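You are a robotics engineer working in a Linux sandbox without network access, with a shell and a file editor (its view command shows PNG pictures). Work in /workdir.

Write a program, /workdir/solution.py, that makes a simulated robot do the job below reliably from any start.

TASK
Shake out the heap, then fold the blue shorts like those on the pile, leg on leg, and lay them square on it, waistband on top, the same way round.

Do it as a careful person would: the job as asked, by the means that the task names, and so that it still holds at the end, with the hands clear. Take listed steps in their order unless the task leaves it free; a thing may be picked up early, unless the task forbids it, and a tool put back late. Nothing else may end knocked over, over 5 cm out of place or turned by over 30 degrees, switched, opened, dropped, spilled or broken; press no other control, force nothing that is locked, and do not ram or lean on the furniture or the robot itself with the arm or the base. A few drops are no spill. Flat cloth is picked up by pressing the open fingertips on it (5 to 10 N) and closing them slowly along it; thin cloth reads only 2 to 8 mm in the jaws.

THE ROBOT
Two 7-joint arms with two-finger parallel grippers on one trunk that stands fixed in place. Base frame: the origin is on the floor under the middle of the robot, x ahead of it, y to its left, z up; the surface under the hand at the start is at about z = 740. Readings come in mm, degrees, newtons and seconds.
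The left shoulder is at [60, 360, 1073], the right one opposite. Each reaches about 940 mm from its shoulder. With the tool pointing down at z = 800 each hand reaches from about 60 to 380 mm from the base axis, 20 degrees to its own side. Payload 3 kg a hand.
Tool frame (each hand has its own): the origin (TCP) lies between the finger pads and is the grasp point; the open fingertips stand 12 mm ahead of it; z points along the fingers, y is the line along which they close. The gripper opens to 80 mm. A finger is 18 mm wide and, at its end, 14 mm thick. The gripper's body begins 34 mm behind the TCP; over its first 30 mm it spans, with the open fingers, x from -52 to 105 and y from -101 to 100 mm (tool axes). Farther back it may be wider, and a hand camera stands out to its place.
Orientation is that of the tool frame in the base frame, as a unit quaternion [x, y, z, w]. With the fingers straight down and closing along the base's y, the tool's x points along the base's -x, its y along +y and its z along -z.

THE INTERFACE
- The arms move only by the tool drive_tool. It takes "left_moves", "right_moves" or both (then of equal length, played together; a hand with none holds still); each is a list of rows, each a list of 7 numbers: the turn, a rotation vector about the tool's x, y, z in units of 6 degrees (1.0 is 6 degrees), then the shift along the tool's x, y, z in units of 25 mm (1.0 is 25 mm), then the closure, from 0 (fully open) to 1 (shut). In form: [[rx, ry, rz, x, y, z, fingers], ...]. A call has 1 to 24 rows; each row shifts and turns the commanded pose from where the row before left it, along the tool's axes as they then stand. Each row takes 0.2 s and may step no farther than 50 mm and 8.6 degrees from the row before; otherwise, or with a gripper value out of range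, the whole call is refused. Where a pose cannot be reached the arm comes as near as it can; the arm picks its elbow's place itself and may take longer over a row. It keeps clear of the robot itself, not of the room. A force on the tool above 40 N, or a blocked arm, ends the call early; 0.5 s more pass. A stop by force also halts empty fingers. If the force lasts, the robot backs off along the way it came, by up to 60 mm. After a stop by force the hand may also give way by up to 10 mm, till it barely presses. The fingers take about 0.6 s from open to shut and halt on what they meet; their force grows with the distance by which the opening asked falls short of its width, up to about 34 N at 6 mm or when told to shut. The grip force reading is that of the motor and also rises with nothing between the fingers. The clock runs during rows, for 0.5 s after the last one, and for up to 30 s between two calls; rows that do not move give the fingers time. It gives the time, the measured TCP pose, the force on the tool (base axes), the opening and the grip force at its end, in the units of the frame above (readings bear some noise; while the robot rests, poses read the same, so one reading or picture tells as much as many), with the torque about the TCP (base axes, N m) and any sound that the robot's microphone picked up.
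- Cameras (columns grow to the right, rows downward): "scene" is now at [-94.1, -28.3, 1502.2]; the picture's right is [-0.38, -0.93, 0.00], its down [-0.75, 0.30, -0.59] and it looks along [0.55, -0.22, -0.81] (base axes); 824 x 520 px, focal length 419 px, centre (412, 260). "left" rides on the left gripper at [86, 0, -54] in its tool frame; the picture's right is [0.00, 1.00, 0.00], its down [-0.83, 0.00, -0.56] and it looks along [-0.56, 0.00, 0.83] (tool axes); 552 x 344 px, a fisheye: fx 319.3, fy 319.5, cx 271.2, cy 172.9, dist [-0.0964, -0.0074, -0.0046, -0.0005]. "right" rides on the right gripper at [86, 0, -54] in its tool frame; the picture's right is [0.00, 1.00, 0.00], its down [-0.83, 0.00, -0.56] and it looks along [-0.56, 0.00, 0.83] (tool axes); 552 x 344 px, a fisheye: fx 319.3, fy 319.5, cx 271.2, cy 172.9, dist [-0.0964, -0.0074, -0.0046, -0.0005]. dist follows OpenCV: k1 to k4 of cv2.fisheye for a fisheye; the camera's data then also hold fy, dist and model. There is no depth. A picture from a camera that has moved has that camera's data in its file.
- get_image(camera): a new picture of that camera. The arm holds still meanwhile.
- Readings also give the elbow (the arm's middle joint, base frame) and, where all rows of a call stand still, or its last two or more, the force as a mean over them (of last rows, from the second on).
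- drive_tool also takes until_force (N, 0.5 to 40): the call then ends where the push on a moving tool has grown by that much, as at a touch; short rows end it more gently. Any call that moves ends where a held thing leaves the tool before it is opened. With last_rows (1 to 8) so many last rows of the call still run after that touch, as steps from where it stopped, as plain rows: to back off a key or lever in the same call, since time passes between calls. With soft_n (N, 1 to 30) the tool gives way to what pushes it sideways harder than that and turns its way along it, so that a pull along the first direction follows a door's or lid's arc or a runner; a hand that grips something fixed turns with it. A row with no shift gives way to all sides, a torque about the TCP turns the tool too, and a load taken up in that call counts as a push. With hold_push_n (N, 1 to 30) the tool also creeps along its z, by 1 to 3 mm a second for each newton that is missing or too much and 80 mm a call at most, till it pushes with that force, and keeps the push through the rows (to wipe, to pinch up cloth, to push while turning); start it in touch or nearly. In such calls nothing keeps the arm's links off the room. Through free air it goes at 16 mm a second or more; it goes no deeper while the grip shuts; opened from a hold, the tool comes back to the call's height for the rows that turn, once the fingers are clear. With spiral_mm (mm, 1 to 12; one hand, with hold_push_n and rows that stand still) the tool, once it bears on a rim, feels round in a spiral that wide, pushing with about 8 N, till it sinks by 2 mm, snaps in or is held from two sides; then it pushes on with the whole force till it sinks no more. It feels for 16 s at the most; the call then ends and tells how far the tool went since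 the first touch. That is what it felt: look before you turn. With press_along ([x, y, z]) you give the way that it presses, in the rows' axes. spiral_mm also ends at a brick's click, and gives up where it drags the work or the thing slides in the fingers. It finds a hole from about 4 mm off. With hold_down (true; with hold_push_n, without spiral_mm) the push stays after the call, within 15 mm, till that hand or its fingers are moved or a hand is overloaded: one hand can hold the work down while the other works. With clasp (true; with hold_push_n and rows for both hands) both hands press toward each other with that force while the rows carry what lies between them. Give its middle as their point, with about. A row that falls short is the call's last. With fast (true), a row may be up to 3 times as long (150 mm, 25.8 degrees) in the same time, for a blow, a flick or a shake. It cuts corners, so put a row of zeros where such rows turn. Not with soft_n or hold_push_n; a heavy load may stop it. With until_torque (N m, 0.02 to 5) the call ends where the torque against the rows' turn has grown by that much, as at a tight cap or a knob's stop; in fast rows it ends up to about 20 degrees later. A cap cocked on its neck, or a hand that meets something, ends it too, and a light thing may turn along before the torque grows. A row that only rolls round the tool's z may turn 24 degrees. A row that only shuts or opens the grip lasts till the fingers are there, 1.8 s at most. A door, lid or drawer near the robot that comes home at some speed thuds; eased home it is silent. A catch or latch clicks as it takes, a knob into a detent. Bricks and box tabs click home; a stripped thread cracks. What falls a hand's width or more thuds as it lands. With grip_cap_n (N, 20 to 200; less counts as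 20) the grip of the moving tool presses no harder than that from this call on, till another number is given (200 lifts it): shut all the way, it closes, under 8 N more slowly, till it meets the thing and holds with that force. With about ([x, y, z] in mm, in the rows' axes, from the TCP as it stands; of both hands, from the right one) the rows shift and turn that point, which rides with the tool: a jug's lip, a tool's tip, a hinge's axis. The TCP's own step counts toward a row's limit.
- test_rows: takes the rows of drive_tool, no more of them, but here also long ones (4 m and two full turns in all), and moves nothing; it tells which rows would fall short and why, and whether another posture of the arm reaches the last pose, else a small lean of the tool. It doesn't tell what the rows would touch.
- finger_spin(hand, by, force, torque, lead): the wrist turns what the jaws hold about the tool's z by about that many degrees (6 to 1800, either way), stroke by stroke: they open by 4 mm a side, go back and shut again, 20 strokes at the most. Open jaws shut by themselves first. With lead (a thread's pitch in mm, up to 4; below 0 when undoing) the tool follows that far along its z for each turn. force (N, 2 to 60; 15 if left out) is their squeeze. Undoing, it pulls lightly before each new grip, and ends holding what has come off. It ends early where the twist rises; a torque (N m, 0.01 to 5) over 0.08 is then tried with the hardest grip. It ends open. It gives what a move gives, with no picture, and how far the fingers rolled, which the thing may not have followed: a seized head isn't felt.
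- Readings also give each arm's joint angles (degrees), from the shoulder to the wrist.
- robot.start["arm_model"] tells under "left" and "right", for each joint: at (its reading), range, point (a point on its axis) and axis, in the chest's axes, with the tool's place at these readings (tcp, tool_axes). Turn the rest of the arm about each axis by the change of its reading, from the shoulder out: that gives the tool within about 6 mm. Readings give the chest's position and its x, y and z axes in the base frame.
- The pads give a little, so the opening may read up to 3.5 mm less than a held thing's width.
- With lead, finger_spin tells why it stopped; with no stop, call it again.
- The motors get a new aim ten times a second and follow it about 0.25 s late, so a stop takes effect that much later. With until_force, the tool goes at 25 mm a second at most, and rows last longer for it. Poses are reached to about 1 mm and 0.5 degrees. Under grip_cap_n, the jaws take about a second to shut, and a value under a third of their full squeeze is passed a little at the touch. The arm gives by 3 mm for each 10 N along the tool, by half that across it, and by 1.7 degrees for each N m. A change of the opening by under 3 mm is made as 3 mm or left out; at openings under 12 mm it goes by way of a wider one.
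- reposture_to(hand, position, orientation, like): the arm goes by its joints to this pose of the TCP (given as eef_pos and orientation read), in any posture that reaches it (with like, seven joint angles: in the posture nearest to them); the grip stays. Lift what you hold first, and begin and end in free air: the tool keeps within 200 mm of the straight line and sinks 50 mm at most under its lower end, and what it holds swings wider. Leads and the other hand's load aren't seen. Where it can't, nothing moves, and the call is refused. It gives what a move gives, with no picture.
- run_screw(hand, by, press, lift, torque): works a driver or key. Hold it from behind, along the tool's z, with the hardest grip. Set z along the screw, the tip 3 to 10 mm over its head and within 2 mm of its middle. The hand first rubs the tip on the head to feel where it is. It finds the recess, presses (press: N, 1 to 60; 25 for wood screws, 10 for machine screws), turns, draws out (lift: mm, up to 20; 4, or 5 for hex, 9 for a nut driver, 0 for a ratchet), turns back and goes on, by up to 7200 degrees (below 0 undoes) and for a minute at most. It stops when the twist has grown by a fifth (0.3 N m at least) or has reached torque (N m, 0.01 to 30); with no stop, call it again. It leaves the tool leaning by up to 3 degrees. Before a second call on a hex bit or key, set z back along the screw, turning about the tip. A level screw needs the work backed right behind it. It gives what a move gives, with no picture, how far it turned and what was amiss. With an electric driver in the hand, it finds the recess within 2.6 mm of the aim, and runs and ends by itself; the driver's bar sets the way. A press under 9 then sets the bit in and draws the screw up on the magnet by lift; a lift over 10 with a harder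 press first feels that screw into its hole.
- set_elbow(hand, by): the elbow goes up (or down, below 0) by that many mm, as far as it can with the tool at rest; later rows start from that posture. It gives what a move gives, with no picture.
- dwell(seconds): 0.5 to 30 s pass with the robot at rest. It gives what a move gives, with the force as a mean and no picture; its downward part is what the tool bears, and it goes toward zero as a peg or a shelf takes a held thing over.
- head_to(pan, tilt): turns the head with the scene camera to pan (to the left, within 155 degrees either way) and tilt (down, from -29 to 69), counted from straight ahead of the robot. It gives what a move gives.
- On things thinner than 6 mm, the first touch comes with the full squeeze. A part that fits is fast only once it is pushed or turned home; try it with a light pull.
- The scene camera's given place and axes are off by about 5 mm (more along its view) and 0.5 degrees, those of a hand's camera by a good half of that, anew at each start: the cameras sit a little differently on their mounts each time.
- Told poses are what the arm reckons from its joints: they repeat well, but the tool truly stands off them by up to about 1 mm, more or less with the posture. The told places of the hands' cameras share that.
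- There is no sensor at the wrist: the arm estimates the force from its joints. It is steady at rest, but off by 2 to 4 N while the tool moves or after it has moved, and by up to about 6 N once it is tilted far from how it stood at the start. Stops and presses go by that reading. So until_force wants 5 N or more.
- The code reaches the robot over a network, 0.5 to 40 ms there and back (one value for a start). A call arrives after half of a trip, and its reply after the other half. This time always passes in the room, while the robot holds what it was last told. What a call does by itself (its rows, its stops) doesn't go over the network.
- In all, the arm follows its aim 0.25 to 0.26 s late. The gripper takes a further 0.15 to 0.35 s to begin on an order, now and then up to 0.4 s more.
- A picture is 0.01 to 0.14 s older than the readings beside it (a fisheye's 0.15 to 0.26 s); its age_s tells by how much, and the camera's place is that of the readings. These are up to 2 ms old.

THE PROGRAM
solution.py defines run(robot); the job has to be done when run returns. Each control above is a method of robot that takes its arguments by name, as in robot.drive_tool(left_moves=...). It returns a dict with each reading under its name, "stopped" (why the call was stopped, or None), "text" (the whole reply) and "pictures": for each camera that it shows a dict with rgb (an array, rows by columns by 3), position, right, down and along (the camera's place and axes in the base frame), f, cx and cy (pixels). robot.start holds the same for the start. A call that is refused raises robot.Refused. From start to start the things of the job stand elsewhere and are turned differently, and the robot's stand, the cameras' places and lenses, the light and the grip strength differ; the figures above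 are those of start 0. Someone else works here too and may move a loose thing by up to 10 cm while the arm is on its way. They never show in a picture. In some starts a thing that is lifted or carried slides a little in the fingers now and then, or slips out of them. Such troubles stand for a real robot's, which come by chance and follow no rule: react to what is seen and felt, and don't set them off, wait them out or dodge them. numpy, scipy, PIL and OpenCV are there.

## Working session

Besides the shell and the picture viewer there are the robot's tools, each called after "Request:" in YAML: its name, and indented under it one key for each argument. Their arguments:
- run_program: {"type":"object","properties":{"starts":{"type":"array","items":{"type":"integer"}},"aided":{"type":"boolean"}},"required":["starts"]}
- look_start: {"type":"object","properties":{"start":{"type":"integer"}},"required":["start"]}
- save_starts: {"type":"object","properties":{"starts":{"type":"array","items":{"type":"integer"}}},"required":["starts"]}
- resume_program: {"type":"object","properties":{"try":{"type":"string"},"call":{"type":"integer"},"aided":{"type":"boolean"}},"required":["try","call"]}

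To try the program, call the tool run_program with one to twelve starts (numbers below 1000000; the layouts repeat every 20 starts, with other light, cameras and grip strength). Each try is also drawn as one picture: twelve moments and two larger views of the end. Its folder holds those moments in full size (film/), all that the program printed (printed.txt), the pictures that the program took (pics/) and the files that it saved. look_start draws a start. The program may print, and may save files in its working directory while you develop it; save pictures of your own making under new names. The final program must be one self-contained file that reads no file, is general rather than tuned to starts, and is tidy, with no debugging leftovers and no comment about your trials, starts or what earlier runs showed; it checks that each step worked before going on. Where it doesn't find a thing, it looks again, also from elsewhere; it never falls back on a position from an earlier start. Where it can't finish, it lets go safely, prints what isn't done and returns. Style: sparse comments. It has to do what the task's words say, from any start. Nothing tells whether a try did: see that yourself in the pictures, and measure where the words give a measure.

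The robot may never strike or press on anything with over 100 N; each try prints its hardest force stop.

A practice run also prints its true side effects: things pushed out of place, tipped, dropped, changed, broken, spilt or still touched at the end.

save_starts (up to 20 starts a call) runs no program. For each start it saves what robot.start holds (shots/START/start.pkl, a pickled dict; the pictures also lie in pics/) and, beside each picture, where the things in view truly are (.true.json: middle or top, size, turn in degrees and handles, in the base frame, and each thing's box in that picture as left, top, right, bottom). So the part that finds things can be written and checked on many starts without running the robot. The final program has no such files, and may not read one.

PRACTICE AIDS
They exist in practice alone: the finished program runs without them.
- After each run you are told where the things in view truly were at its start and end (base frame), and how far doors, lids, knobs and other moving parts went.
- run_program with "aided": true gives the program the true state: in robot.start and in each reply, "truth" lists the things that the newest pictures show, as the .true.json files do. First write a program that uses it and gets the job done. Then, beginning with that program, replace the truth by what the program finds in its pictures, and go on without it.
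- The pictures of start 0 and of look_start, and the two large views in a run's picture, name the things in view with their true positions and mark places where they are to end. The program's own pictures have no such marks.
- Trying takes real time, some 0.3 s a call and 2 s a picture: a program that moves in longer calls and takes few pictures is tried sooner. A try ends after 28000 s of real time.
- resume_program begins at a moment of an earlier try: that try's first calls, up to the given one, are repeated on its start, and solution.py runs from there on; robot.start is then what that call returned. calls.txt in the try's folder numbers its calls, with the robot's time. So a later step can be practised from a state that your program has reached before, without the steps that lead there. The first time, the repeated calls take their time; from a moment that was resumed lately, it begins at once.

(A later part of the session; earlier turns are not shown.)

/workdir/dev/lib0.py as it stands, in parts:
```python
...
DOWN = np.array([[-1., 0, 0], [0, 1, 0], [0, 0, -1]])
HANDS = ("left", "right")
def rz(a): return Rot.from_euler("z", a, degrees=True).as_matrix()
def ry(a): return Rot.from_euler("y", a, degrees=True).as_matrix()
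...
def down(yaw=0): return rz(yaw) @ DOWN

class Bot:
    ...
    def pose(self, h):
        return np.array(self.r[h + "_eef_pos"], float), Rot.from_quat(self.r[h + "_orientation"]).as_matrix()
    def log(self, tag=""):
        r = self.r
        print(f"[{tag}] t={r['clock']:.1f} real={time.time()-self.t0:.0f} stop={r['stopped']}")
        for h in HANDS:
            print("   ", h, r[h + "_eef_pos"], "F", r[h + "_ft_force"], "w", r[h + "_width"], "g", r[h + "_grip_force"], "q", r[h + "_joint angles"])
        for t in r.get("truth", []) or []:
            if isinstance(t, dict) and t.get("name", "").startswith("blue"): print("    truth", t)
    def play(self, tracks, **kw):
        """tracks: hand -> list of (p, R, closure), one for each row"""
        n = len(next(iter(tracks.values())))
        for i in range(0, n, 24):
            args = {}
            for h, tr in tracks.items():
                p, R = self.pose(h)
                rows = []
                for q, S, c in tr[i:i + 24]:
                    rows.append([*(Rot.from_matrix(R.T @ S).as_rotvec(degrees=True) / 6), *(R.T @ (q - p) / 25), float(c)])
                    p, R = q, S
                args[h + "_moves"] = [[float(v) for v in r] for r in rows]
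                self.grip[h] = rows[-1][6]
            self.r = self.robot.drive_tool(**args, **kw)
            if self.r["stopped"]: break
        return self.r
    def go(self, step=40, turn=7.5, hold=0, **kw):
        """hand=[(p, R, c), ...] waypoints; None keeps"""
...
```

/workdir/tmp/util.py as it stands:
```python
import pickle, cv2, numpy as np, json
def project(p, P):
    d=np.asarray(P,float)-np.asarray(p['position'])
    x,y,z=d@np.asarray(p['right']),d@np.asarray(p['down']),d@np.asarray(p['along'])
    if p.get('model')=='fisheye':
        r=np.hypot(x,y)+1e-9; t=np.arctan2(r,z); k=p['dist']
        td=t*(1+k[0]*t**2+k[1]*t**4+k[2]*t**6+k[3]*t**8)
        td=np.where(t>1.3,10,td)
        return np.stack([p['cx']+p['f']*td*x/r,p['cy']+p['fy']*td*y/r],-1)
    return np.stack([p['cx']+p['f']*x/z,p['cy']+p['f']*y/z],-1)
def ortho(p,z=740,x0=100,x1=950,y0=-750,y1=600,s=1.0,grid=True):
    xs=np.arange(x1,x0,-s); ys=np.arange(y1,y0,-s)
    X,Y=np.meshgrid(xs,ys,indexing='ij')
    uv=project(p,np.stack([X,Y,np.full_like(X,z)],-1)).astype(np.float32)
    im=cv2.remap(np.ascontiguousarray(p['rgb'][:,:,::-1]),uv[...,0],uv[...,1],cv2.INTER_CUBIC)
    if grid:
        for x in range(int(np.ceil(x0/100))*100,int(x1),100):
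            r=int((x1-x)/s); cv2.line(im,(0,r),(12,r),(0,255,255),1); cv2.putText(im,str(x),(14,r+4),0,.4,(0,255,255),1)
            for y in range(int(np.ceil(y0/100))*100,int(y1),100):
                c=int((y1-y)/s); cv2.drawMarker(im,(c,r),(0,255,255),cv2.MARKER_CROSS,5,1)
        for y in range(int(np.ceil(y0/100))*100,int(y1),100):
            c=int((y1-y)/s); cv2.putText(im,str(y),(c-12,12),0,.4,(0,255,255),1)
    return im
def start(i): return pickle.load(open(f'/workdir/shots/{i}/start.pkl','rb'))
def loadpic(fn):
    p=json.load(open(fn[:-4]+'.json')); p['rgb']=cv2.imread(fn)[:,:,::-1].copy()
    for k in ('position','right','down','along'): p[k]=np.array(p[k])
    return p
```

```bash
cd /workdir; ls -R runs/003_start0; cat runs/003_start0/calls.txt; cut -c1-420 runs/003_start0/printed.txt
```

```text
runs/003_start0:
calls.txt
film
film.png
pics
printed.txt
solution.py

runs/003_start0/film:
00_0s.png
01_0s.png
02_8s.png
03_8s.png
04_17s.png
05_17s.png
06_21s.png
07_21s.png
08_24s.png
09_24s.png
10_24s.png
11_24s.png

runs/003_start0/pics:
000_left.json
000_left.png
000_right.json
000_right.png
000_scene.json
000_scene.png
007_scene.json
007_scene.png
010_scene.json
010_scene.png
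1 2.1 s drive_tool
2 7.8 s drive_tool
3 17.1 s drive_tool
4 20.6 s drive_tool
5 20.6 s get_image
6 23.1 s dwell
7 24.4 s head_to
8 24.4 s get_image
[{'name': 'blue work shorts', 'centre': [463.0, -174.0, 774.0], 'corners': [[348.0, -115.0, 755.0], [351.0, -223.0, 743.0], [542.0, -314.0, 769.0], [525.0, -44.0, 773.0]], 'top_z': 839.0, 'own_corners': [[484.0, -218.0, 741.0], [495.0, -106.0, 741.0], [501.0, -96.0, 766.0], [501.0, -213.0, 762.0]], 'lies_open': 0.18, 'neck': [462.0, -91.0, 784.0]}, {'name': 'folded work shorts', 'centre': [559.0, 233.0, 764.0], 'size
[start] t=0.0 real=0 stop=None
    left [408.8, 36.8, 1061.4] F [0.0, 0.0, 0.0] w 80.0 g 0.0 q [33.9, -11.8, 8.6, 133.2, 2.1, 58.5, 41.2]
    right [434.5, -357.7, 1052.9] F [0.0, 0.0, 0.0] w 80.0 g 0.0 q [-0.9, -29.6, 1.2, 150.8, 0.6, 58.9, -0.1]
    truth {'name': 'blue work shorts', 'centre': [463.0, -174.0, 774.0], 'corners': [[348.0, -115.0, 755.0], [351.0, -223.0, 743.0], [542.0, -314.0, 769.0], [525.0, -44.0, 773.0]], 'top_z': 839.0, 'own_corners': [[484.0, -218.0, 741.0], [495.0, -106.0, 741.0], [501.0, -96.0, 766.0], [501.0, -213.0, 762.0]], 'lies_open': 0.18, 'neck': [462.0, -91.0, 784.0]}
[over] t=2.1 real=2 stop=None
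    left [399.3, 349.5, 1100.4] F [-0.5, 0.8, 0.5] w 80.0 g 0.0 q [18.1, -40.6, -14.3, 150.4, -9.6, 69.5, 10.4]
    right [469.9, -179.9, 899.8] F [-0.3, -1.0, -1.5] w 80.0 g 0.0 q [7.4, 0.7, 16.3, 147.1, -0.7, 32.4, 24.3]
    truth {'name': 'blue work shorts', 'centre': [463.0, -174.0, 774.0], 'corners': [[348.0, -115.0, 755.0], [351.0, -223.0, 743.0], [542.0, -314.0, 769.0], [525.0, -44.0, 773.0]], 'top_z': 839.0, 'own_corners': [[484.0, -218.0, 741.0], [495.0, -106.0, 741.0], [501.0, -96.0, 766.0], [501.0, -213.0, 762.0]], 'lies_open': 0.18, 'neck': [462.0, -91.0, 784.0]}
clock: 2.1
left_eef_pos: [399.3, 349.5, 1100.4]
left_orientation: [0.001, 1.0, -0.003, 0.0]
left_ft_force: [-0.5, 0.8, 0.5]
left_wrist_torque: [-0.21, -0.03, 0.02]
left_width: 80.0
left_grip_force: 0.0
left_joint angles: [18.1, -40.6, -14.3, 150.4, -9.6, 69.5, 10.4]
left_elbow: [-70.8, 424.0, 1365.1]
right_eef_pos: [469.9, -179.9, 899.8]
right_orientation: [0.0, 1.0, -0.002, -0.001]
right_ft_force: [-0.3, -1.0, -1.5]
right_wrist_torque: [-0.08, 0.1, 0.08]
right_width: 80.0
right_grip_force: 0.0
right_joint angles: [7.4, 0.7, 16.3, 147.1, -0.7, 32.4, 24.3]
right_elbow: [139.2, -326.0, 1388.0]
left joints allow a turn about the tool's z of: [270.0, -170.0]
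right joints allow a turn about the tool's z of: [90.0, -230.0]
chest position: [-0.1, -0.2, 1072.9]
chest axes: [[1.0, 0.0001, 0.0001], [-0.0001, 1.0, 0.0004], [-0.0001, -0.0004, 1.0]]
head pan, tilt: [-22.1, 53.8]
dict_keys(['stopped', 'text', 'clock', 'left_eef_pos', 'left_orientation', 'left_ft_force', 'left_wrist_torque', 'left_width', 'left_grip_force', 'left_joint angles', 'left_elbow', 'right_eef_pos', 'right_orientation', 'right_ft_force', 'right_wrist_torque', 'right_width', 'right_grip_force', 'right_joint angles', 'right_elbow', "left joints allow a turn about the tool's z of", "right joints allow a turn about the to
[touch] t=7.8 real=26 stop=stopped in row 4 (right hand): the force on the tool changed by as much as was asked; the commanded pose now lies on the row's line, as far along as the tool got
    left [399.7, 349.7, 1100.3] F [-1.3, 1.2, 2.9] w 80.0 g 0.2 q [18.0, -40.5, -14.2, 150.3, -9.7, 69.5, 10.6]
    right [470.4, -180.8, 781.8] F [0.7, -1.0, 2.4] w 80.0 g 0.0 q [11.9, 20.6, 9.2, 145.3, -13.6, 14.9, 33.7]
    truth {'name': 'blue work shorts', 'centre': [464.0, -175.0, 766.0], 'corners': [[348.0, -115.0, 755.0], [351.0, -223.0, 743.0], [542.0, -316.0, 761.0], [524.0, -43.0, 772.0]], 'top_z': 831.0, 'own_corners': [[485.0, -217.0, 741.0], [495.0, -105.0, 741.0], [501.0, -96.0, 765.0], [505.0, -214.0, 753.0]], 'lies_open': 0.19, 'neck': [464.0, -86.0, 775.0]}
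[shut] t=17.1 real=98 stop=None
    left [399.7, 349.8, 1100.3] F [0.0, 1.4, 0.8] w 80.0 g 0.1 q [18.0, -40.5, -14.1, 150.3, -9.7, 69.5, 10.6]
    right [470.6, -179.9, 782.0] F [1.3, 0.0, 3.2] w 7.2 g 11.7 q [12.1, 20.6, 9.1, 145.3, -13.7, 14.7, 33.9]
    truth {'name': 'blue work shorts', 'centre': [464.0, -175.0, 766.0], 'corners': [[348.0, -114.0, 755.0], [350.0, -222.0, 743.0], [543.0, -315.0, 760.0], [525.0, -44.0, 772.0]], 'top_z': 831.0, 'own_corners': [[485.0, -217.0, 741.0], [495.0, -106.0, 741.0], [502.0, -98.0, 765.0], [505.0, -213.0, 754.0]], 'lies_open': 0.19, 'neck': [462.0, -110.0, 770.0]}
[up] t=20.6 real=131 stop=None
    left [399.7, 349.7, 1100.4] F [1.2, 2.5, 0.6] w 80.0 g 0.1 q [18.0, -40.5, -14.1, 150.4, -9.7, 69.5, 10.6]
    right [551.4, -252.0, 1348.2] F [0.0, -0.4, -1.7] w 6.5 g 9.2 q [2.2, -4.7, 9.4, 82.7, 0.8, 102.0, 11.8]
    truth {'name': 'blue work shorts', 'centre': [539.0, -257.0, 1174.0], 'corners': [[464.0, -156.0, 1062.0], [515.0, -379.0, 1033.0], [663.0, -317.0, 1189.0], [518.0, -145.0, 1156.0]], 'top_z': 1367.0, 'own_corners': [[555.0, -233.0, 929.0], [490.0, -229.0, 936.0], [559.0, -236.0, 1237.0], [614.0, -250.0, 1180.0]], 'lies_open': 0.13, 'neck': [527.0, -221.0, 1277.0]}
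[pic] t=20.6 real=132 stop=None
    left [399.7, 349.7, 1100.4] F [1.2, 2.5, 0.6] w 80.0 g 0.1 q [18.0, -40.5, -14.1, 150.4, -9.7, 69.5, 10.6]
    right [551.4, -252.0, 1348.2] F [0.0, -0.4, -1.7] w 6.5 g 9.2 q [2.2, -4.7, 9.4, 82.7, 0.8, 102.0, 11.8]
    truth {'name': 'blue work shorts', 'centre': [539.0, -257.0, 1174.0], 'corners': [[464.0, -156.0, 1062.0], [515.0, -379.0, 1033.0], [663.0, -317.0, 1189.0], [518.0, -145.0, 1156.0]], 'top_z': 1367.0, 'own_corners': [[555.0, -233.0, 929.0], [490.0, -229.0, 936.0], [559.0, -236.0, 1237.0], [614.0, -250.0, 1180.0]], 'lies_open': 0.13, 'neck': [527.0, -221.0, 1277.0]}
[{'name': 'blue work shorts', 'centre': [539.0, -257.0, 1174.0], 'corners': [[463.0, -156.0, 1063.0], [516.0, -378.0, 1033.0], [663.0, -317.0, 1189.0], [518.0, -146.0, 1156.0]], 'top_z': 1367.0, 'own_corners': [[554.0, -232.0, 929.0], [490.0, -229.0, 936.0], [559.0, -235.0, 1237.0], [614.0, -249.0, 1180.0]], 'lies_open': 0.13, 'neck': [527.0, -221.0, 1277.0]}, {'name': 'folded work shorts', 'centre': [559.0, 233.0, 7
[dwell] t=23.1 real=144 stop=None
    left [399.8, 349.8, 1100.3] F [1.5, 2.5, 0.3] w 80.0 g 0.1 q [18.0, -40.5, -14.1, 150.3, -9.7, 69.5, 10.6]
    right [551.5, -252.2, 1348.7] F [-0.4, -0.5, -1.5] w 6.5 g 9.2 q [2.2, -4.6, 9.4, 82.5, 0.8, 102.1, 11.8]
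    truth {'name': 'blue work shorts', 'centre': [536.0, -250.0, 1174.0], 'corners': [[449.0, -151.0, 1068.0], [524.0, -365.0, 1028.0], [650.0, -311.0, 1181.0], [500.0, -138.0, 1148.0]], 'top_z': 1368.0, 'own_corners': [[543.0, -206.0, 932.0], [480.0, -215.0, 939.0], [558.0, -231.0, 1239.0], [605.0, -237.0, 1179.0]], 'lies_open': 0.13, 'neck': [526.0, -220.0, 1279.0]}
[head] t=24.4 real=151 stop=None
    left [399.8, 349.8, 1100.3] F [1.2, 2.4, 0.3] w 80.0 g 0.1 q [18.0, -40.5, -14.1, 150.3, -9.7, 69.5, 10.6]
    right [551.5, -252.2, 1348.7] F [-0.4, -0.5, -1.7] w 6.5 g 8.9 q [2.2, -4.6, 9.4, 82.5, 0.8, 102.1, 11.8]
    truth {'name': 'blue work shorts', 'centre': [537.0, -252.0, 1174.0], 'corners': [[451.0, -152.0, 1067.0], [525.0, -366.0, 1029.0], [657.0, -307.0, 1189.0], [501.0, -139.0, 1148.0]], 'top_z': 1368.0, 'own_corners': [[546.0, -211.0, 931.0], [483.0, -217.0, 938.0], [558.0, -231.0, 1239.0], [609.0, -247.0, 1179.0]], 'lies_open': 0.13, 'neck': [526.0, -220.0, 1278.0]}
[pic] t=24.4 real=153 stop=None
    left [399.8, 349.8, 1100.3] F [1.2, 2.4, 0.3] w 80.0 g 0.1 q [18.0, -40.5, -14.1, 150.3, -9.7, 69.5, 10.6]
    right [551.5, -252.2, 1348.7] F [-0.4, -0.5, -1.7] w 6.5 g 8.9 q [2.2, -4.6, 9.4, 82.5, 0.8, 102.1, 11.8]
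    truth {'name': 'blue work shorts', 'centre': [537.0, -252.0, 1174.0], 'corners': [[451.0, -152.0, 1067.0], [525.0, -366.0, 1029.0], [657.0, -307.0, 1189.0], [501.0, -139.0, 1148.0]], 'top_z': 1368.0, 'own_corners': [[546.0, -211.0, 931.0], [483.0, -217.0, 938.0], [558.0, -231.0, 1239.0], [609.0, -247.0, 1179.0]], 'lies_open': 0.13, 'neck': [526.0, -220.0, 1278.0]}
```

View /workdir/runs/003_start0/film.png

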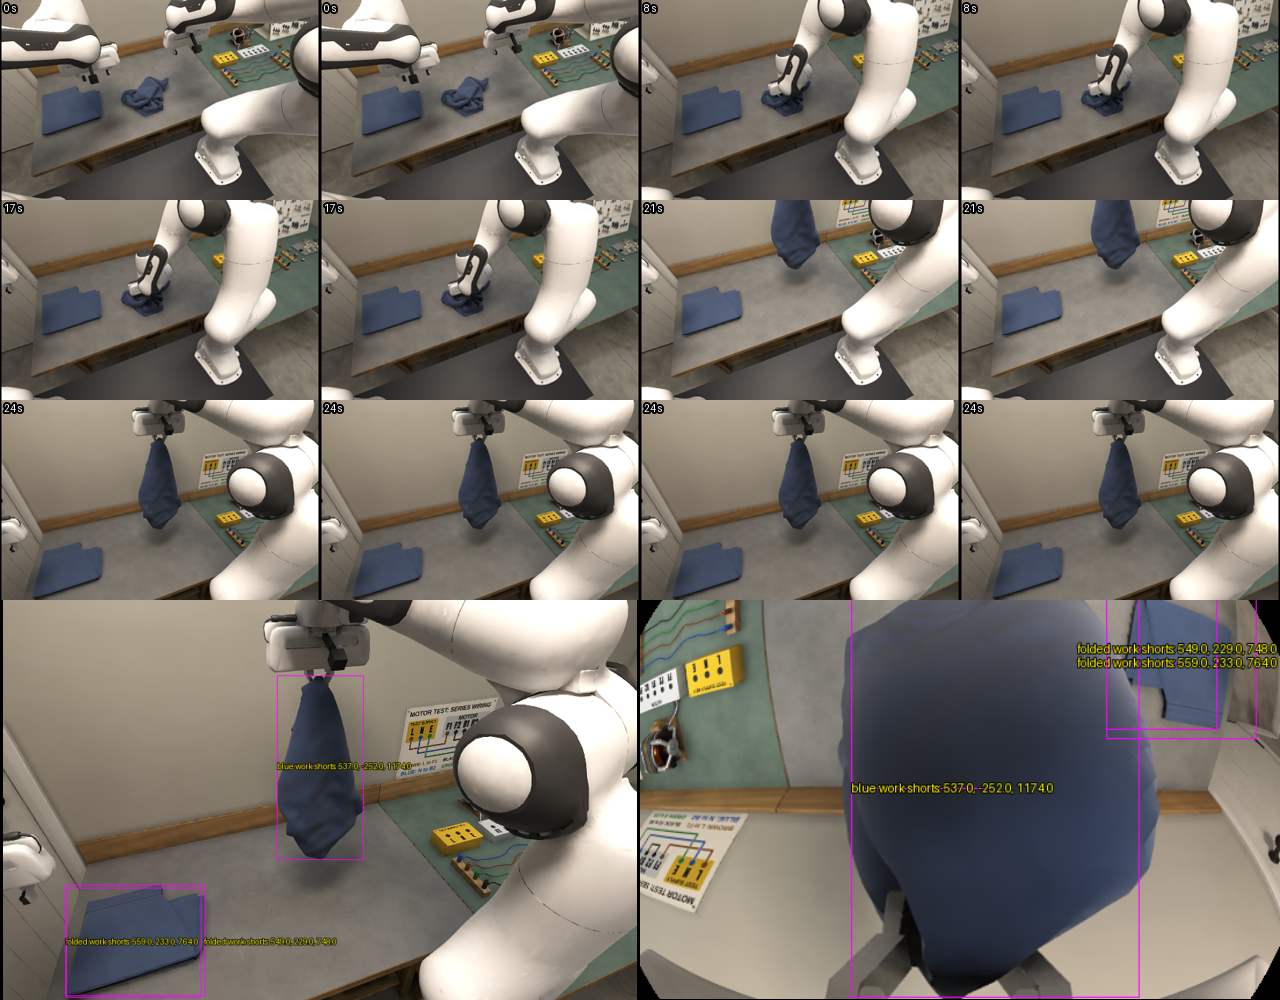

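```bash
cd /workdir/tmp; python3 - <<'E'
from util import *
im=cv2.imread('../runs/003_start0/pics/010_scene.png')
c=cv2.resize(im[60:360,290:540],None,fx=3,fy=3,interpolation=cv2.INTER_CUBIC)
im=start(5)['pictures']['right']['rgb'][:,:,::-1]
d=cv2.resize(start(5)['pictures']['scene']['rgb'][:,:,::-1][195:345,325:475],(900,900),interpolation=cv2.INTER_CUBIC)
cv2.imwrite('o.png',cv2.convertScaleAbs(np.hstack([c,d]),alpha=1.9))
E
```

```text
(no output)
```

View /workdir/tmp/o.png

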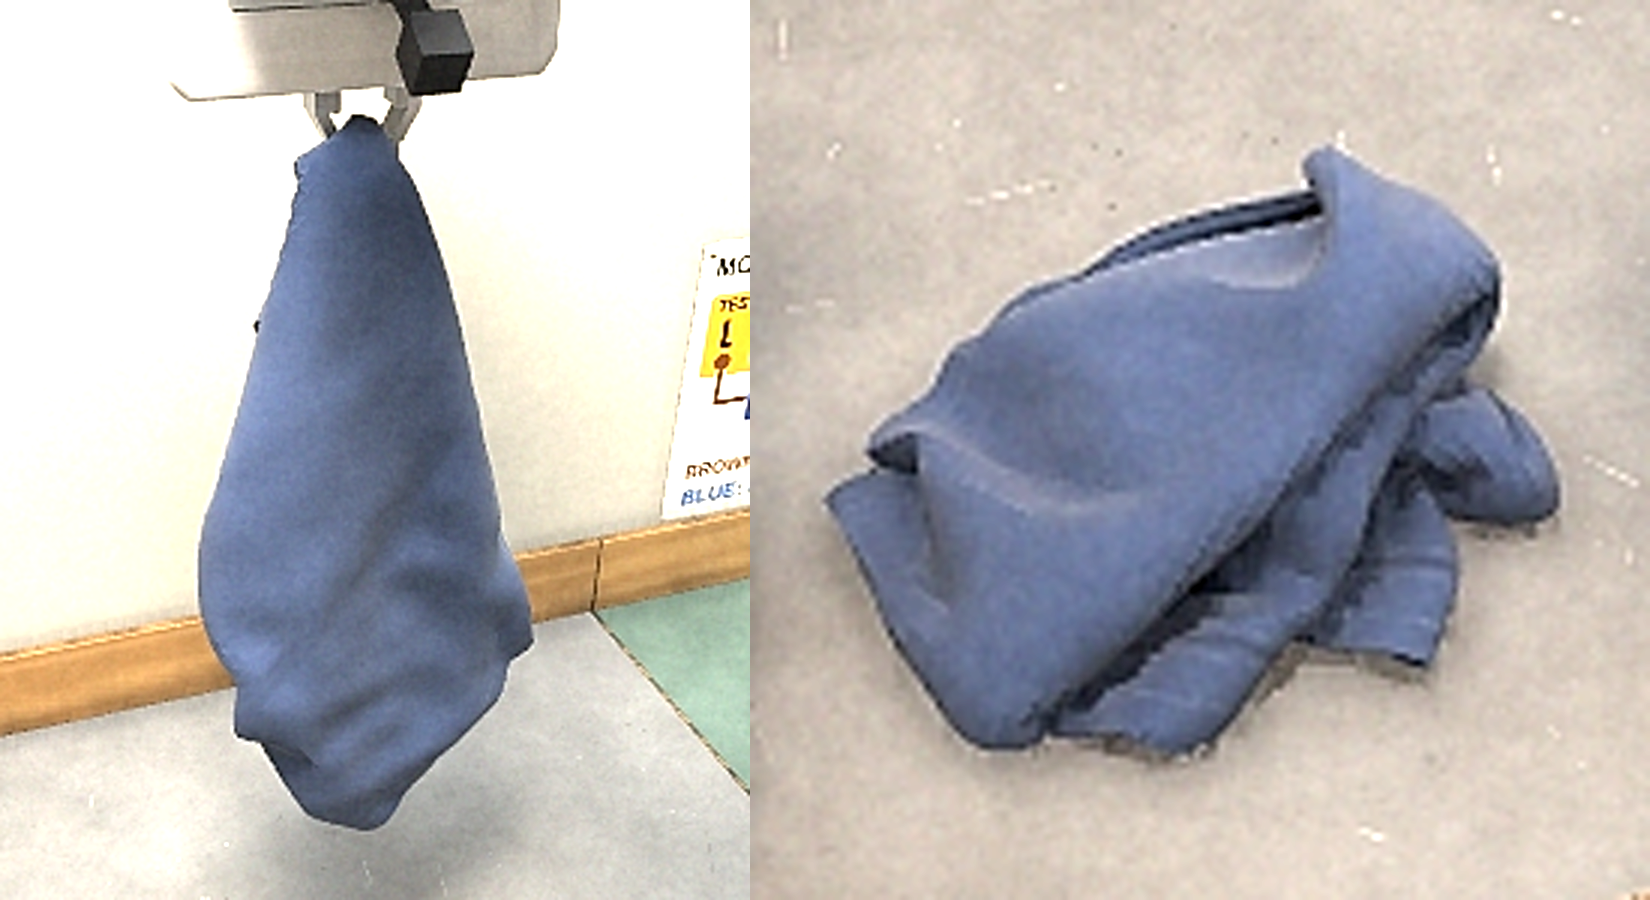

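```bash
cd /workdir/tmp; python3 - <<'E'
from util import *
np.set_printoptions(precision=2,suppress=True,linewidth=200)
for i in range(20):
    s=start(i); T=json.load(open(f'../shots/{i}/pics/000_scene.true.json'))['things']
    out=f'{i:2d} '
    for cam in ('scene','left','right'):
        p=s['pictures'][cam]; im=cv2.GaussianBlur(p['rgb'].astype(np.float32),(0,0),1.0)+4
        def samp(P):
            uv=project(p,P).round().astype(int); ok=(uv[:,0]>30)&(uv[:,0]<im.shape[1]-30)&(uv[:,1]>0)&(uv[:,1]<im.shape[0])
            c=im[uv[ok,1],uv[ok,0]]; return c
        rng=np.random.default_rng(0)
        cl=samp(np.array(T[0]['centre'])+rng.uniform(-40,40,(300,3))*[1,1,0]+[0,0,30])
        tb=samp(np.array([700,-250,740])+rng.uniform(-1,1,(300,3))*[40,150,0])
        if len(cl)<10 or len(tb)<10: out+=' | -'+' '*38; continue
        f=lambda c:np.log(c[:,2:]/c[:,:2])
        t=np.median(f(tb),0)
        out+=f' | {np.median(tb[:,1]):3.0f} {np.median(cl[:,1]):3.0f} {t} {np.median(f(cl),0)-t} {np.percentile(f(cl)[:,0],3)-t[0]:.2f}'
    print(out)
E
cat > kin.py <<'E'
import numpy as np
from scipy.spatial.transform import Rotation as Rot
from util import start
M=start(0)['arm_model']; CH=np.array([0,0.2,1072.9])
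def fk(h,q,full=False):
    m=M[h]; R=np.eye(3); t=np.zeros(3); pts=[]; axs=[]
    for a,p,d in zip(m['axis'],m['point'],np.radians(np.array(q)-m['at'])):
        a=np.array(a)/np.linalg.norm(a); p=np.array(p)
        pts.append(R@p+t+CH); axs.append(R@a)
        Q=Rot.from_rotvec(a*d).as_matrix()
        t=t+R@(p-Q@p); R=R@Q
    P=R@np.array(m['tcp'])+t+CH; A=R@np.array(m['tool_axes']).T
    return (P,A,np.array(pts),np.array(axs)) if full else (P,A)
def ik(h,p,R,q0=None,it=150):
    m=M[h]; q=np.array(m['at'] if q0 is None else q0,float); lo,hi=np.array(m['range']).T; lo=lo+2; hi=hi-2
    for _ in range(it):
        P,A,pts,axs=fk(h,q,True)
        e=np.r_[(p-P)/300,Rot.from_matrix(R@A.T).as_rotvec()]
        if np.linalg.norm(e)<1e-3: break
        J=np.vstack([np.cross(axs,P-pts).T/300,axs.T])
        w=np.clip(np.minimum(q-lo,hi-q)/15,0.05,1)
        dq=w*(J.T@np.linalg.solve((J*w)@J.T+0.003*np.eye(6),e))
        dq*=min(1,0.2/np.abs(dq).max())
        q=np.clip(q+np.degrees(dq),lo,hi)
    return q,np.linalg.norm(p-P),np.degrees(np.linalg.norm(e[3:]))
E
python3 - <<'E'
from kin import *
np.set_printoptions(precision=1,suppress=True,linewidth=200)
print(fk('right',[2.2,-4.6,9.4,82.5,0.8,102.1,11.8])[0], fk('left',[18.0,-40.5,-14.1,150.3,-9.7,69.5,10.6])[0])
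E
```

```text
 0  | 153 105 [-0.08 -0.05] [0.43 0.29] 0.34 | 143  96 [-0.12 -0.07] [0.46 0.3 ] 0.34 | 162 105 [-0.13 -0.07] [0.46 0.3 ] 0.37
 1  | 130  80 [-0.18 -0.1 ] [0.44 0.29] 0.35 | 119  79 [-0.22 -0.1 ] [0.38 0.26] 0.30 | 146  87 [-0.21 -0.11] [0.49 0.32] 0.35
 2  | 122  80 [-0.11 -0.09] [0.46 0.3 ] 0.36 | 144  95 [-0.22 -0.13] [0.39 0.27] 0.26 | 132  79 [-0.19 -0.12] [0.51 0.33] 0.45
 3  | 112  80 [0.26 0.07] [0.45 0.29] 0.35 | 148 105 [-0.06 -0.05] [0.46 0.3 ] 0.36 | 133  94 [-0.09 -0.06] [0.46 0.3 ] 0.35
 4  |  98  64 [-0.07 -0.05] [0.46 0.3 ] 0.41 | 111  71 [-0.07 -0.04] [0.49 0.31] 0.36 | 117  84 [-0.13 -0.07] [0.37 0.25] 0.25
 5  | 112  73 [-0.12 -0.06] [0.48 0.31] 0.31 | 141  90 [-0.04 -0.01] [0.51 0.32] 0.49 | 167 124 [-0.13 -0.06] [0.37 0.25] 0.27
 6  | 126  85 [-0.28 -0.17] [0.44 0.29] 0.35 | 113  75 [-0.15 -0.08] [0.39 0.26] 0.26 | 140  81 [-0.18 -0.09] [0.5  0.32] 0.47
 7  | 122  80 [-0.08 -0.04] [0.48 0.31] 0.40 | 176 117 [-0.05 -0.03] [0.46 0.3 ] 0.37 | 158 106 [-0.06 -0.03] [0.45 0.3 ] 0.36
 8  | 113  67 [-0.07 -0.05] [0.46 0.3 ] 0.40 | 146  85 [-0.05 -0.05] [0.49 0.31] 0.37 | 134  91 [-0.06 -0.06] [0.39 0.26] 0.28
 9  | 110  71 [-0.12 -0.06] [0.48 0.31] 0.43 | 141  90 [-0.09 -0.04] [0.5  0.32] 0.40 | 148 107 [-0.11 -0.06] [0.4  0.27] 0.30
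10  | 142  94 [-0.05 -0.03] [0.43 0.28] 0.34 | 159 107 [-0.05 -0.02] [0.48 0.31] 0.42 | 154 104 [-0.06 -0.02] [0.46 0.3 ] 0.37
11  | 113  78 [ 0.   -0.01] [0.43 0.29] 0.04 | 145  94 [0.02 0.01] [0.47 0.31] 0.38 | 140  92 [ 0. -0.] [0.46 0.3 ] 0.39
12  |  96  68 [-0.23 -0.14] [0.43 0.29] 0.35 | 145  96 [-0.18 -0.12] [0.48 0.31] 0.43 | 124  85 [-0.15 -0.11] [0.46 0.31] 0.34
13  | 108  73 [-0.21 -0.11] [0.47 0.31] 0.40 | -                                       | 139  83 [-0.21 -0.13] [0.5  0.32] 0.46
14  | 107  67 [-0.16 -0.08] [0.47 0.3 ] 0.37 | 118  67 [-0.22 -0.1 ] [0.5  0.32] 0.40 | 130  89 [-0.17 -0.08] [0.4  0.27] 0.24
15  | 117  81 [-0.23 -0.12] [0.43 0.28] 0.34 | 179 122 [-0.19 -0.12] [0.44 0.29] 0.34 | 149 100 [-0.17 -0.11] [0.44 0.3 ] 0.38
16  | 106  65 [0.11 0.03] [0.47 0.3 ] 0.43 | -                                       | 132  91 [-0.1  -0.04] [0.4  0.27] 0.25
17  | 119  81 [-0.25 -0.16] [0.44 0.29] 0.35 | 131  83 [-0.25 -0.17] [0.47 0.31] 0.38 | 131  87 [-0.23 -0.14] [0.46 0.3 ] 0.38
18  | 128  83 [-0.05 -0.05] [0.47 0.3 ] 0.38 | -                                       | 150  96 [-0.18 -0.1 ] [0.47 0.31] 0.40
19  | 116  78 [-0.09 -0.06] [0.48 0.31] 0.31 | 159  99 [-0.17 -0.08] [0.5  0.33] 0.44 | 156 124 [-0.14 -0.08] [0.36 0.25] 0.26
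[ 551.8 -252.3 1348.1] [ 400.   349.8 1100.7]
```

```bash
cd /workdir; python3 - <<'E'
s=open('dev/lib0.py').read()
i=s.index('    def log('); j=s.index('    def play(')
s=s[:i]+'''    def log(self, tag="", r=None):
        r = r or self.r
        f = lambda v: "[" + " ".join(f"{x:.0f}" for x in v) + "]"
        s = f"[{tag}] t={r['clock']:.1f} real={time.time()-self.t0:.0f}"
        for h in HANDS:
            s += f" {h[0].upper()}{f(r[h + '_eef_pos'])} F{f(r[h + '_ft_force'])} w{r[h + '_width']:.1f} g{r[h + '_grip_force']:.0f}"
        if r["stopped"]: s += " STOP " + r["stopped"][:110]
        for t in r.get("truth", []) or []:
            if t.get("name", "").startswith("blue"): s += "\\n      " + " ".join(f(c) for c in t["own_corners"]) + " neck" + f(t["neck"]) + f" open {t['lies_open']}"
        print(s)
'''+s[j:]
s+='''
def project(p, P):
    d = np.asarray(P, float) - p["position"]
    x, y, z = d @ p["right"], d @ p["down"], d @ p["along"]
    if p.get("model") == "fisheye":
        r = np.hypot(x, y) + 1e-9; t = np.arctan2(r, z); k = p["dist"]
        td = np.where(t > 1.2, 10, t * (1 + k[0] * t**2 + k[1] * t**4 + k[2] * t**6 + k[3] * t**8))
        return np.stack([p["cx"] + p["f"] * td * x / r, p["cy"] + p["fy"] * td * y / r], -1)
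    return np.stack([p["cx"] + p["f"] * x / z, p["cy"] + p["f"] * y / z], -1)

X0, X1, Y0, Y1, S = 200, 900, -680, 460, 2.0
GX, GY = np.meshgrid(np.arange(X1, X0, -S), np.arange(Y1, Y0, -S), indexing="ij")
def ortho(p, z=743):
    uv = project(p, np.stack([GX, GY, np.full_like(GX, z)], -1)).astype(np.float32)
    return cv2.remap(np.ascontiguousarray(p["rgb"]), uv[..., 0], uv[..., 1], cv2.INTER_LINEAR)
def blue(im):
    f = np.log(cv2.GaussianBlur(im.astype(np.float32), (0, 0), 1.0) + 4)
    c = np.stack([f[..., 2] - f[..., 0], f[..., 2] - f[..., 1]], -1)
    ok = (im.min(-1) > 40) & (GX > 270) & (GX < 870) & (GY > -620) & (GY < 420)
    ref = np.median(c[ok & (c[..., 0] <= np.percentile(c[ok][:, 0], 60))], 0)
    c -= ref
    m = (c[..., 0] > .22) & (c[..., 1] > .13) & (im.max(-1) > 12)
    return cv2.morphologyEx(m.astype(np.uint8), cv2.MORPH_OPEN, np.ones((3, 3), np.uint8))
def blob_near(m, xy):
    n, lab, st, _ = cv2.connectedComponentsWithStats(m)
    best = min((i for i in range(1, n) if st[i, 4] > 800), key=lambda i: np.hypot(GX[lab == i] - xy[0], GY[lab == i] - xy[1]).min())
    return lab == best
'''
open('dev/lib0.py','w').write(s)
E
cat > dev/e2.py <<'E'
def pinch(b, h, xy, yaw, z=765, rows=2):
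    R = down(yaw)
    b.go(step=49, turn=8.4, **{h: [([*xy, z + 70], R, 0), ([*xy, z], R, 0)]})
    b.log("hover")
    p, R = b.pose(h)
    b.play({h: [(p, R, 0)] * 6 + [(p, R, (i + 1) / rows) for i in range(rows)]}, hold_push_n=7)
    b.log("pinch")

def tip(b, h, near, d):
    pic = b.pic(h)
    m = blob_near(blue(ortho(pic)), near)
    P = np.stack([GX[m], GY[m]], -1)
    P = P[np.linalg.norm(P - near, axis=1) < 200]
    s = P @ d
    t = P[s > s.max() - 3].mean(0)
    c = P[np.linalg.norm(P - t, axis=1) < 45].mean(0)
    print("tip", t, c)
    return c

def lowest(b, p):
    pic = b.pic("scene")
    ys, zs = np.meshgrid(np.arange(p[1] + 250, p[1] - 250, -2.), np.arange(p[2], 740, -2.))
    uv = project(pic, np.stack([np.full_like(ys, p[0]), ys, zs], -1)).astype(np.float32)
    im = cv2.remap(np.ascontiguousarray(pic["rgb"]), uv[..., 0], uv[..., 1], cv2.INTER_LINEAR)
    f = np.log(cv2.GaussianBlur(im.astype(np.float32), (0, 0), 1.0) + 4)
    c = np.stack([f[..., 2] - f[..., 0], f[..., 2] - f[..., 1]], -1) - b.ref
    m = ((c[..., 0] > .22) & (c[..., 1] > .13) & (im.max(-1) > 12)).astype(np.uint8)
    m = cv2.morphologyEx(m, cv2.MORPH_OPEN, np.ones((5, 5), np.uint8))
    n, lab, st, _ = cv2.connectedComponentsWithStats(m)
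    i = 1 + np.argmax([(lab[:200, 90:160] == i).sum() for i in range(1, n)])
    z = zs[lab == i].min()
    print("length", p[2] - z)
    return p[2] - z

def run(robot):
    b = Bot(robot)
    im = ortho(robot.start["pictures"]["scene"], 770)
    f = np.log(im[(GX > 680) & (GX < 750) & (GY < -100) & (GY > -400)].astype(float) + 4)
    b.ref = np.median(f[:, 2:] - f[:, :2], 0)
    m = blob_near(blue(im), [450, -200])
    c = [GX[m].mean(), GY[m].mean()]
    b.go(step=49, left=([400, 250, 1050], down(0)), right=([*c, 900], down(0)))
    b.go(step=49, right=([*c, 795],))
    p, R = b.pose("right")
    b.play({"right": [(p, R, 0)] * 6 + [(p, R, 1)]}, hold_push_n=7)
    b.log("pinch")
    robot.head_to(pan=-20, tilt=33)
    b.go(step=100, fast=True, right=[([*c, 1000],), ([500, -250, 1430],)], hold=4)
    b.log("up")
    L = lowest(b, b.pose("right")[0])
    # trail to the right, the left hand takes the tip
    b.go(step=49, right=[([500, -120, 750 + L],), ([500, -250, 750 + L - 130],), ([500, -500, 750 + L * .45],)],
         left=([400, -60, 1000], down(-30)))
    b.log("trail")
    c = tip(b, "left", [500, -170], np.array([0, 1.]))
    b.pic("scene")
    pinch(b, "left", c, -70)
    b.go(step=49, left=[([*c, 900],), ([500, -150, 1200],)], right=[(None,), ([500, -520, 1000],)])
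    b.go(right=(None, None, 0))
    b.go(step=100, fast=True, left=([480, -20, 1480], rz(-45) @ ry(-45) @ DOWN), right=([400, -480, 1000], down(20)), hold=8)
    b.log("up2")
    L = lowest(b, b.pose("left")[0])
    b.go(step=49, left=[([520, -260, 750 + L], rz(-50) @ ry(-50) @ DOWN), ([520, -150, 750 + L - 130],), ([520, 50, 750 + L * .65], down(-50))])
    b.log("trail2")
    b.go(step=49, right=([420, -300, 1000], down(20)))
    c = tip(b, "right", [520, -220], np.array([0, -1.]))
    b.pic("scene")
    pinch(b, "right", c, 70)
    b.go(step=49, left=([550, 120, 1300], down(-90)), right=([550, -400, 1300], down(90)))
    b.log("up3")
    b.pic("scene")
    b.go(step=10, left=([550, 220, 1300],), right=([550, -500, 1300],), until_force=6)
    b.log("stretch")
    b.pic("scene")
E
cat dev/lib0.py dev/e2.py > solution.py; cd tmp; python3 - <<'E'
from kin import *
import sys; sys.path.insert(0,'../dev')
from lib0 import *
np.set_printoptions(precision=0,suppress=True,linewidth=200)
for h,p,R in [('right',[500,-250,1430],down(0)),('right',[500,-120,1300],down(0)),('left',[500,-150,752],down(-70)),('left',[500,-150,1200],down(-70)),('left',[480,-20,1480],rz(-45)@ry(-45)@DOWN),('left',[520,-260,1430],rz(-50)@ry(-50)@DOWN),('right',[520,-250,752],down(70)),('left',[550,220,1300],down(-90)),('right',[550,-500,1300],down(90))]:
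    print(h,p,*ik(h,np.array(p),R))
E
```

```text
right [500, -250, 1430] [  3.  -5.  10.  69.   1. 116.  13.] 0.020532061655261048 0.0027478553689731415
right [500, -120, 1300] [ 7. -9. 19. 94.  3. 94. 26.] 0.05603017736525447 0.010025607317126336
left [500, -150, 752] [ 38.  50.  12.  95. -15.  37. -12.] 0.01418290832589506 0.002179146352068751
left [500, -150, 1200] [ 40.  24.  13.  68.  -5.  89. -18.] 0.14376038859444656 0.014830726791691567
left [480, -20, 1480] [ 42. -14.  -0.  92.   3.  58.  -4.] 0.14732008815537495 0.023867978252650506
left [520, -260, 1430] [ 43.  24.  17.  54. -14.  53.   9.] 0.23506503303232554 0.018703478950338314
right [520, -250, 752] [ 10.  28.   3. 140.  -5.  13. -53.] 0.0030870726811322645 0.0009877781131564037
left [550, 220, 1300] [ 33.  -7. -16.  93.  -2.  94. -73.] 0.02338005899254883 0.0037707271150741054
right [550, -500, 1300] [   9.   -7.  -23.   93.   -3.   94. -104.] 0.050844064012834055 0.009102148836519788
```

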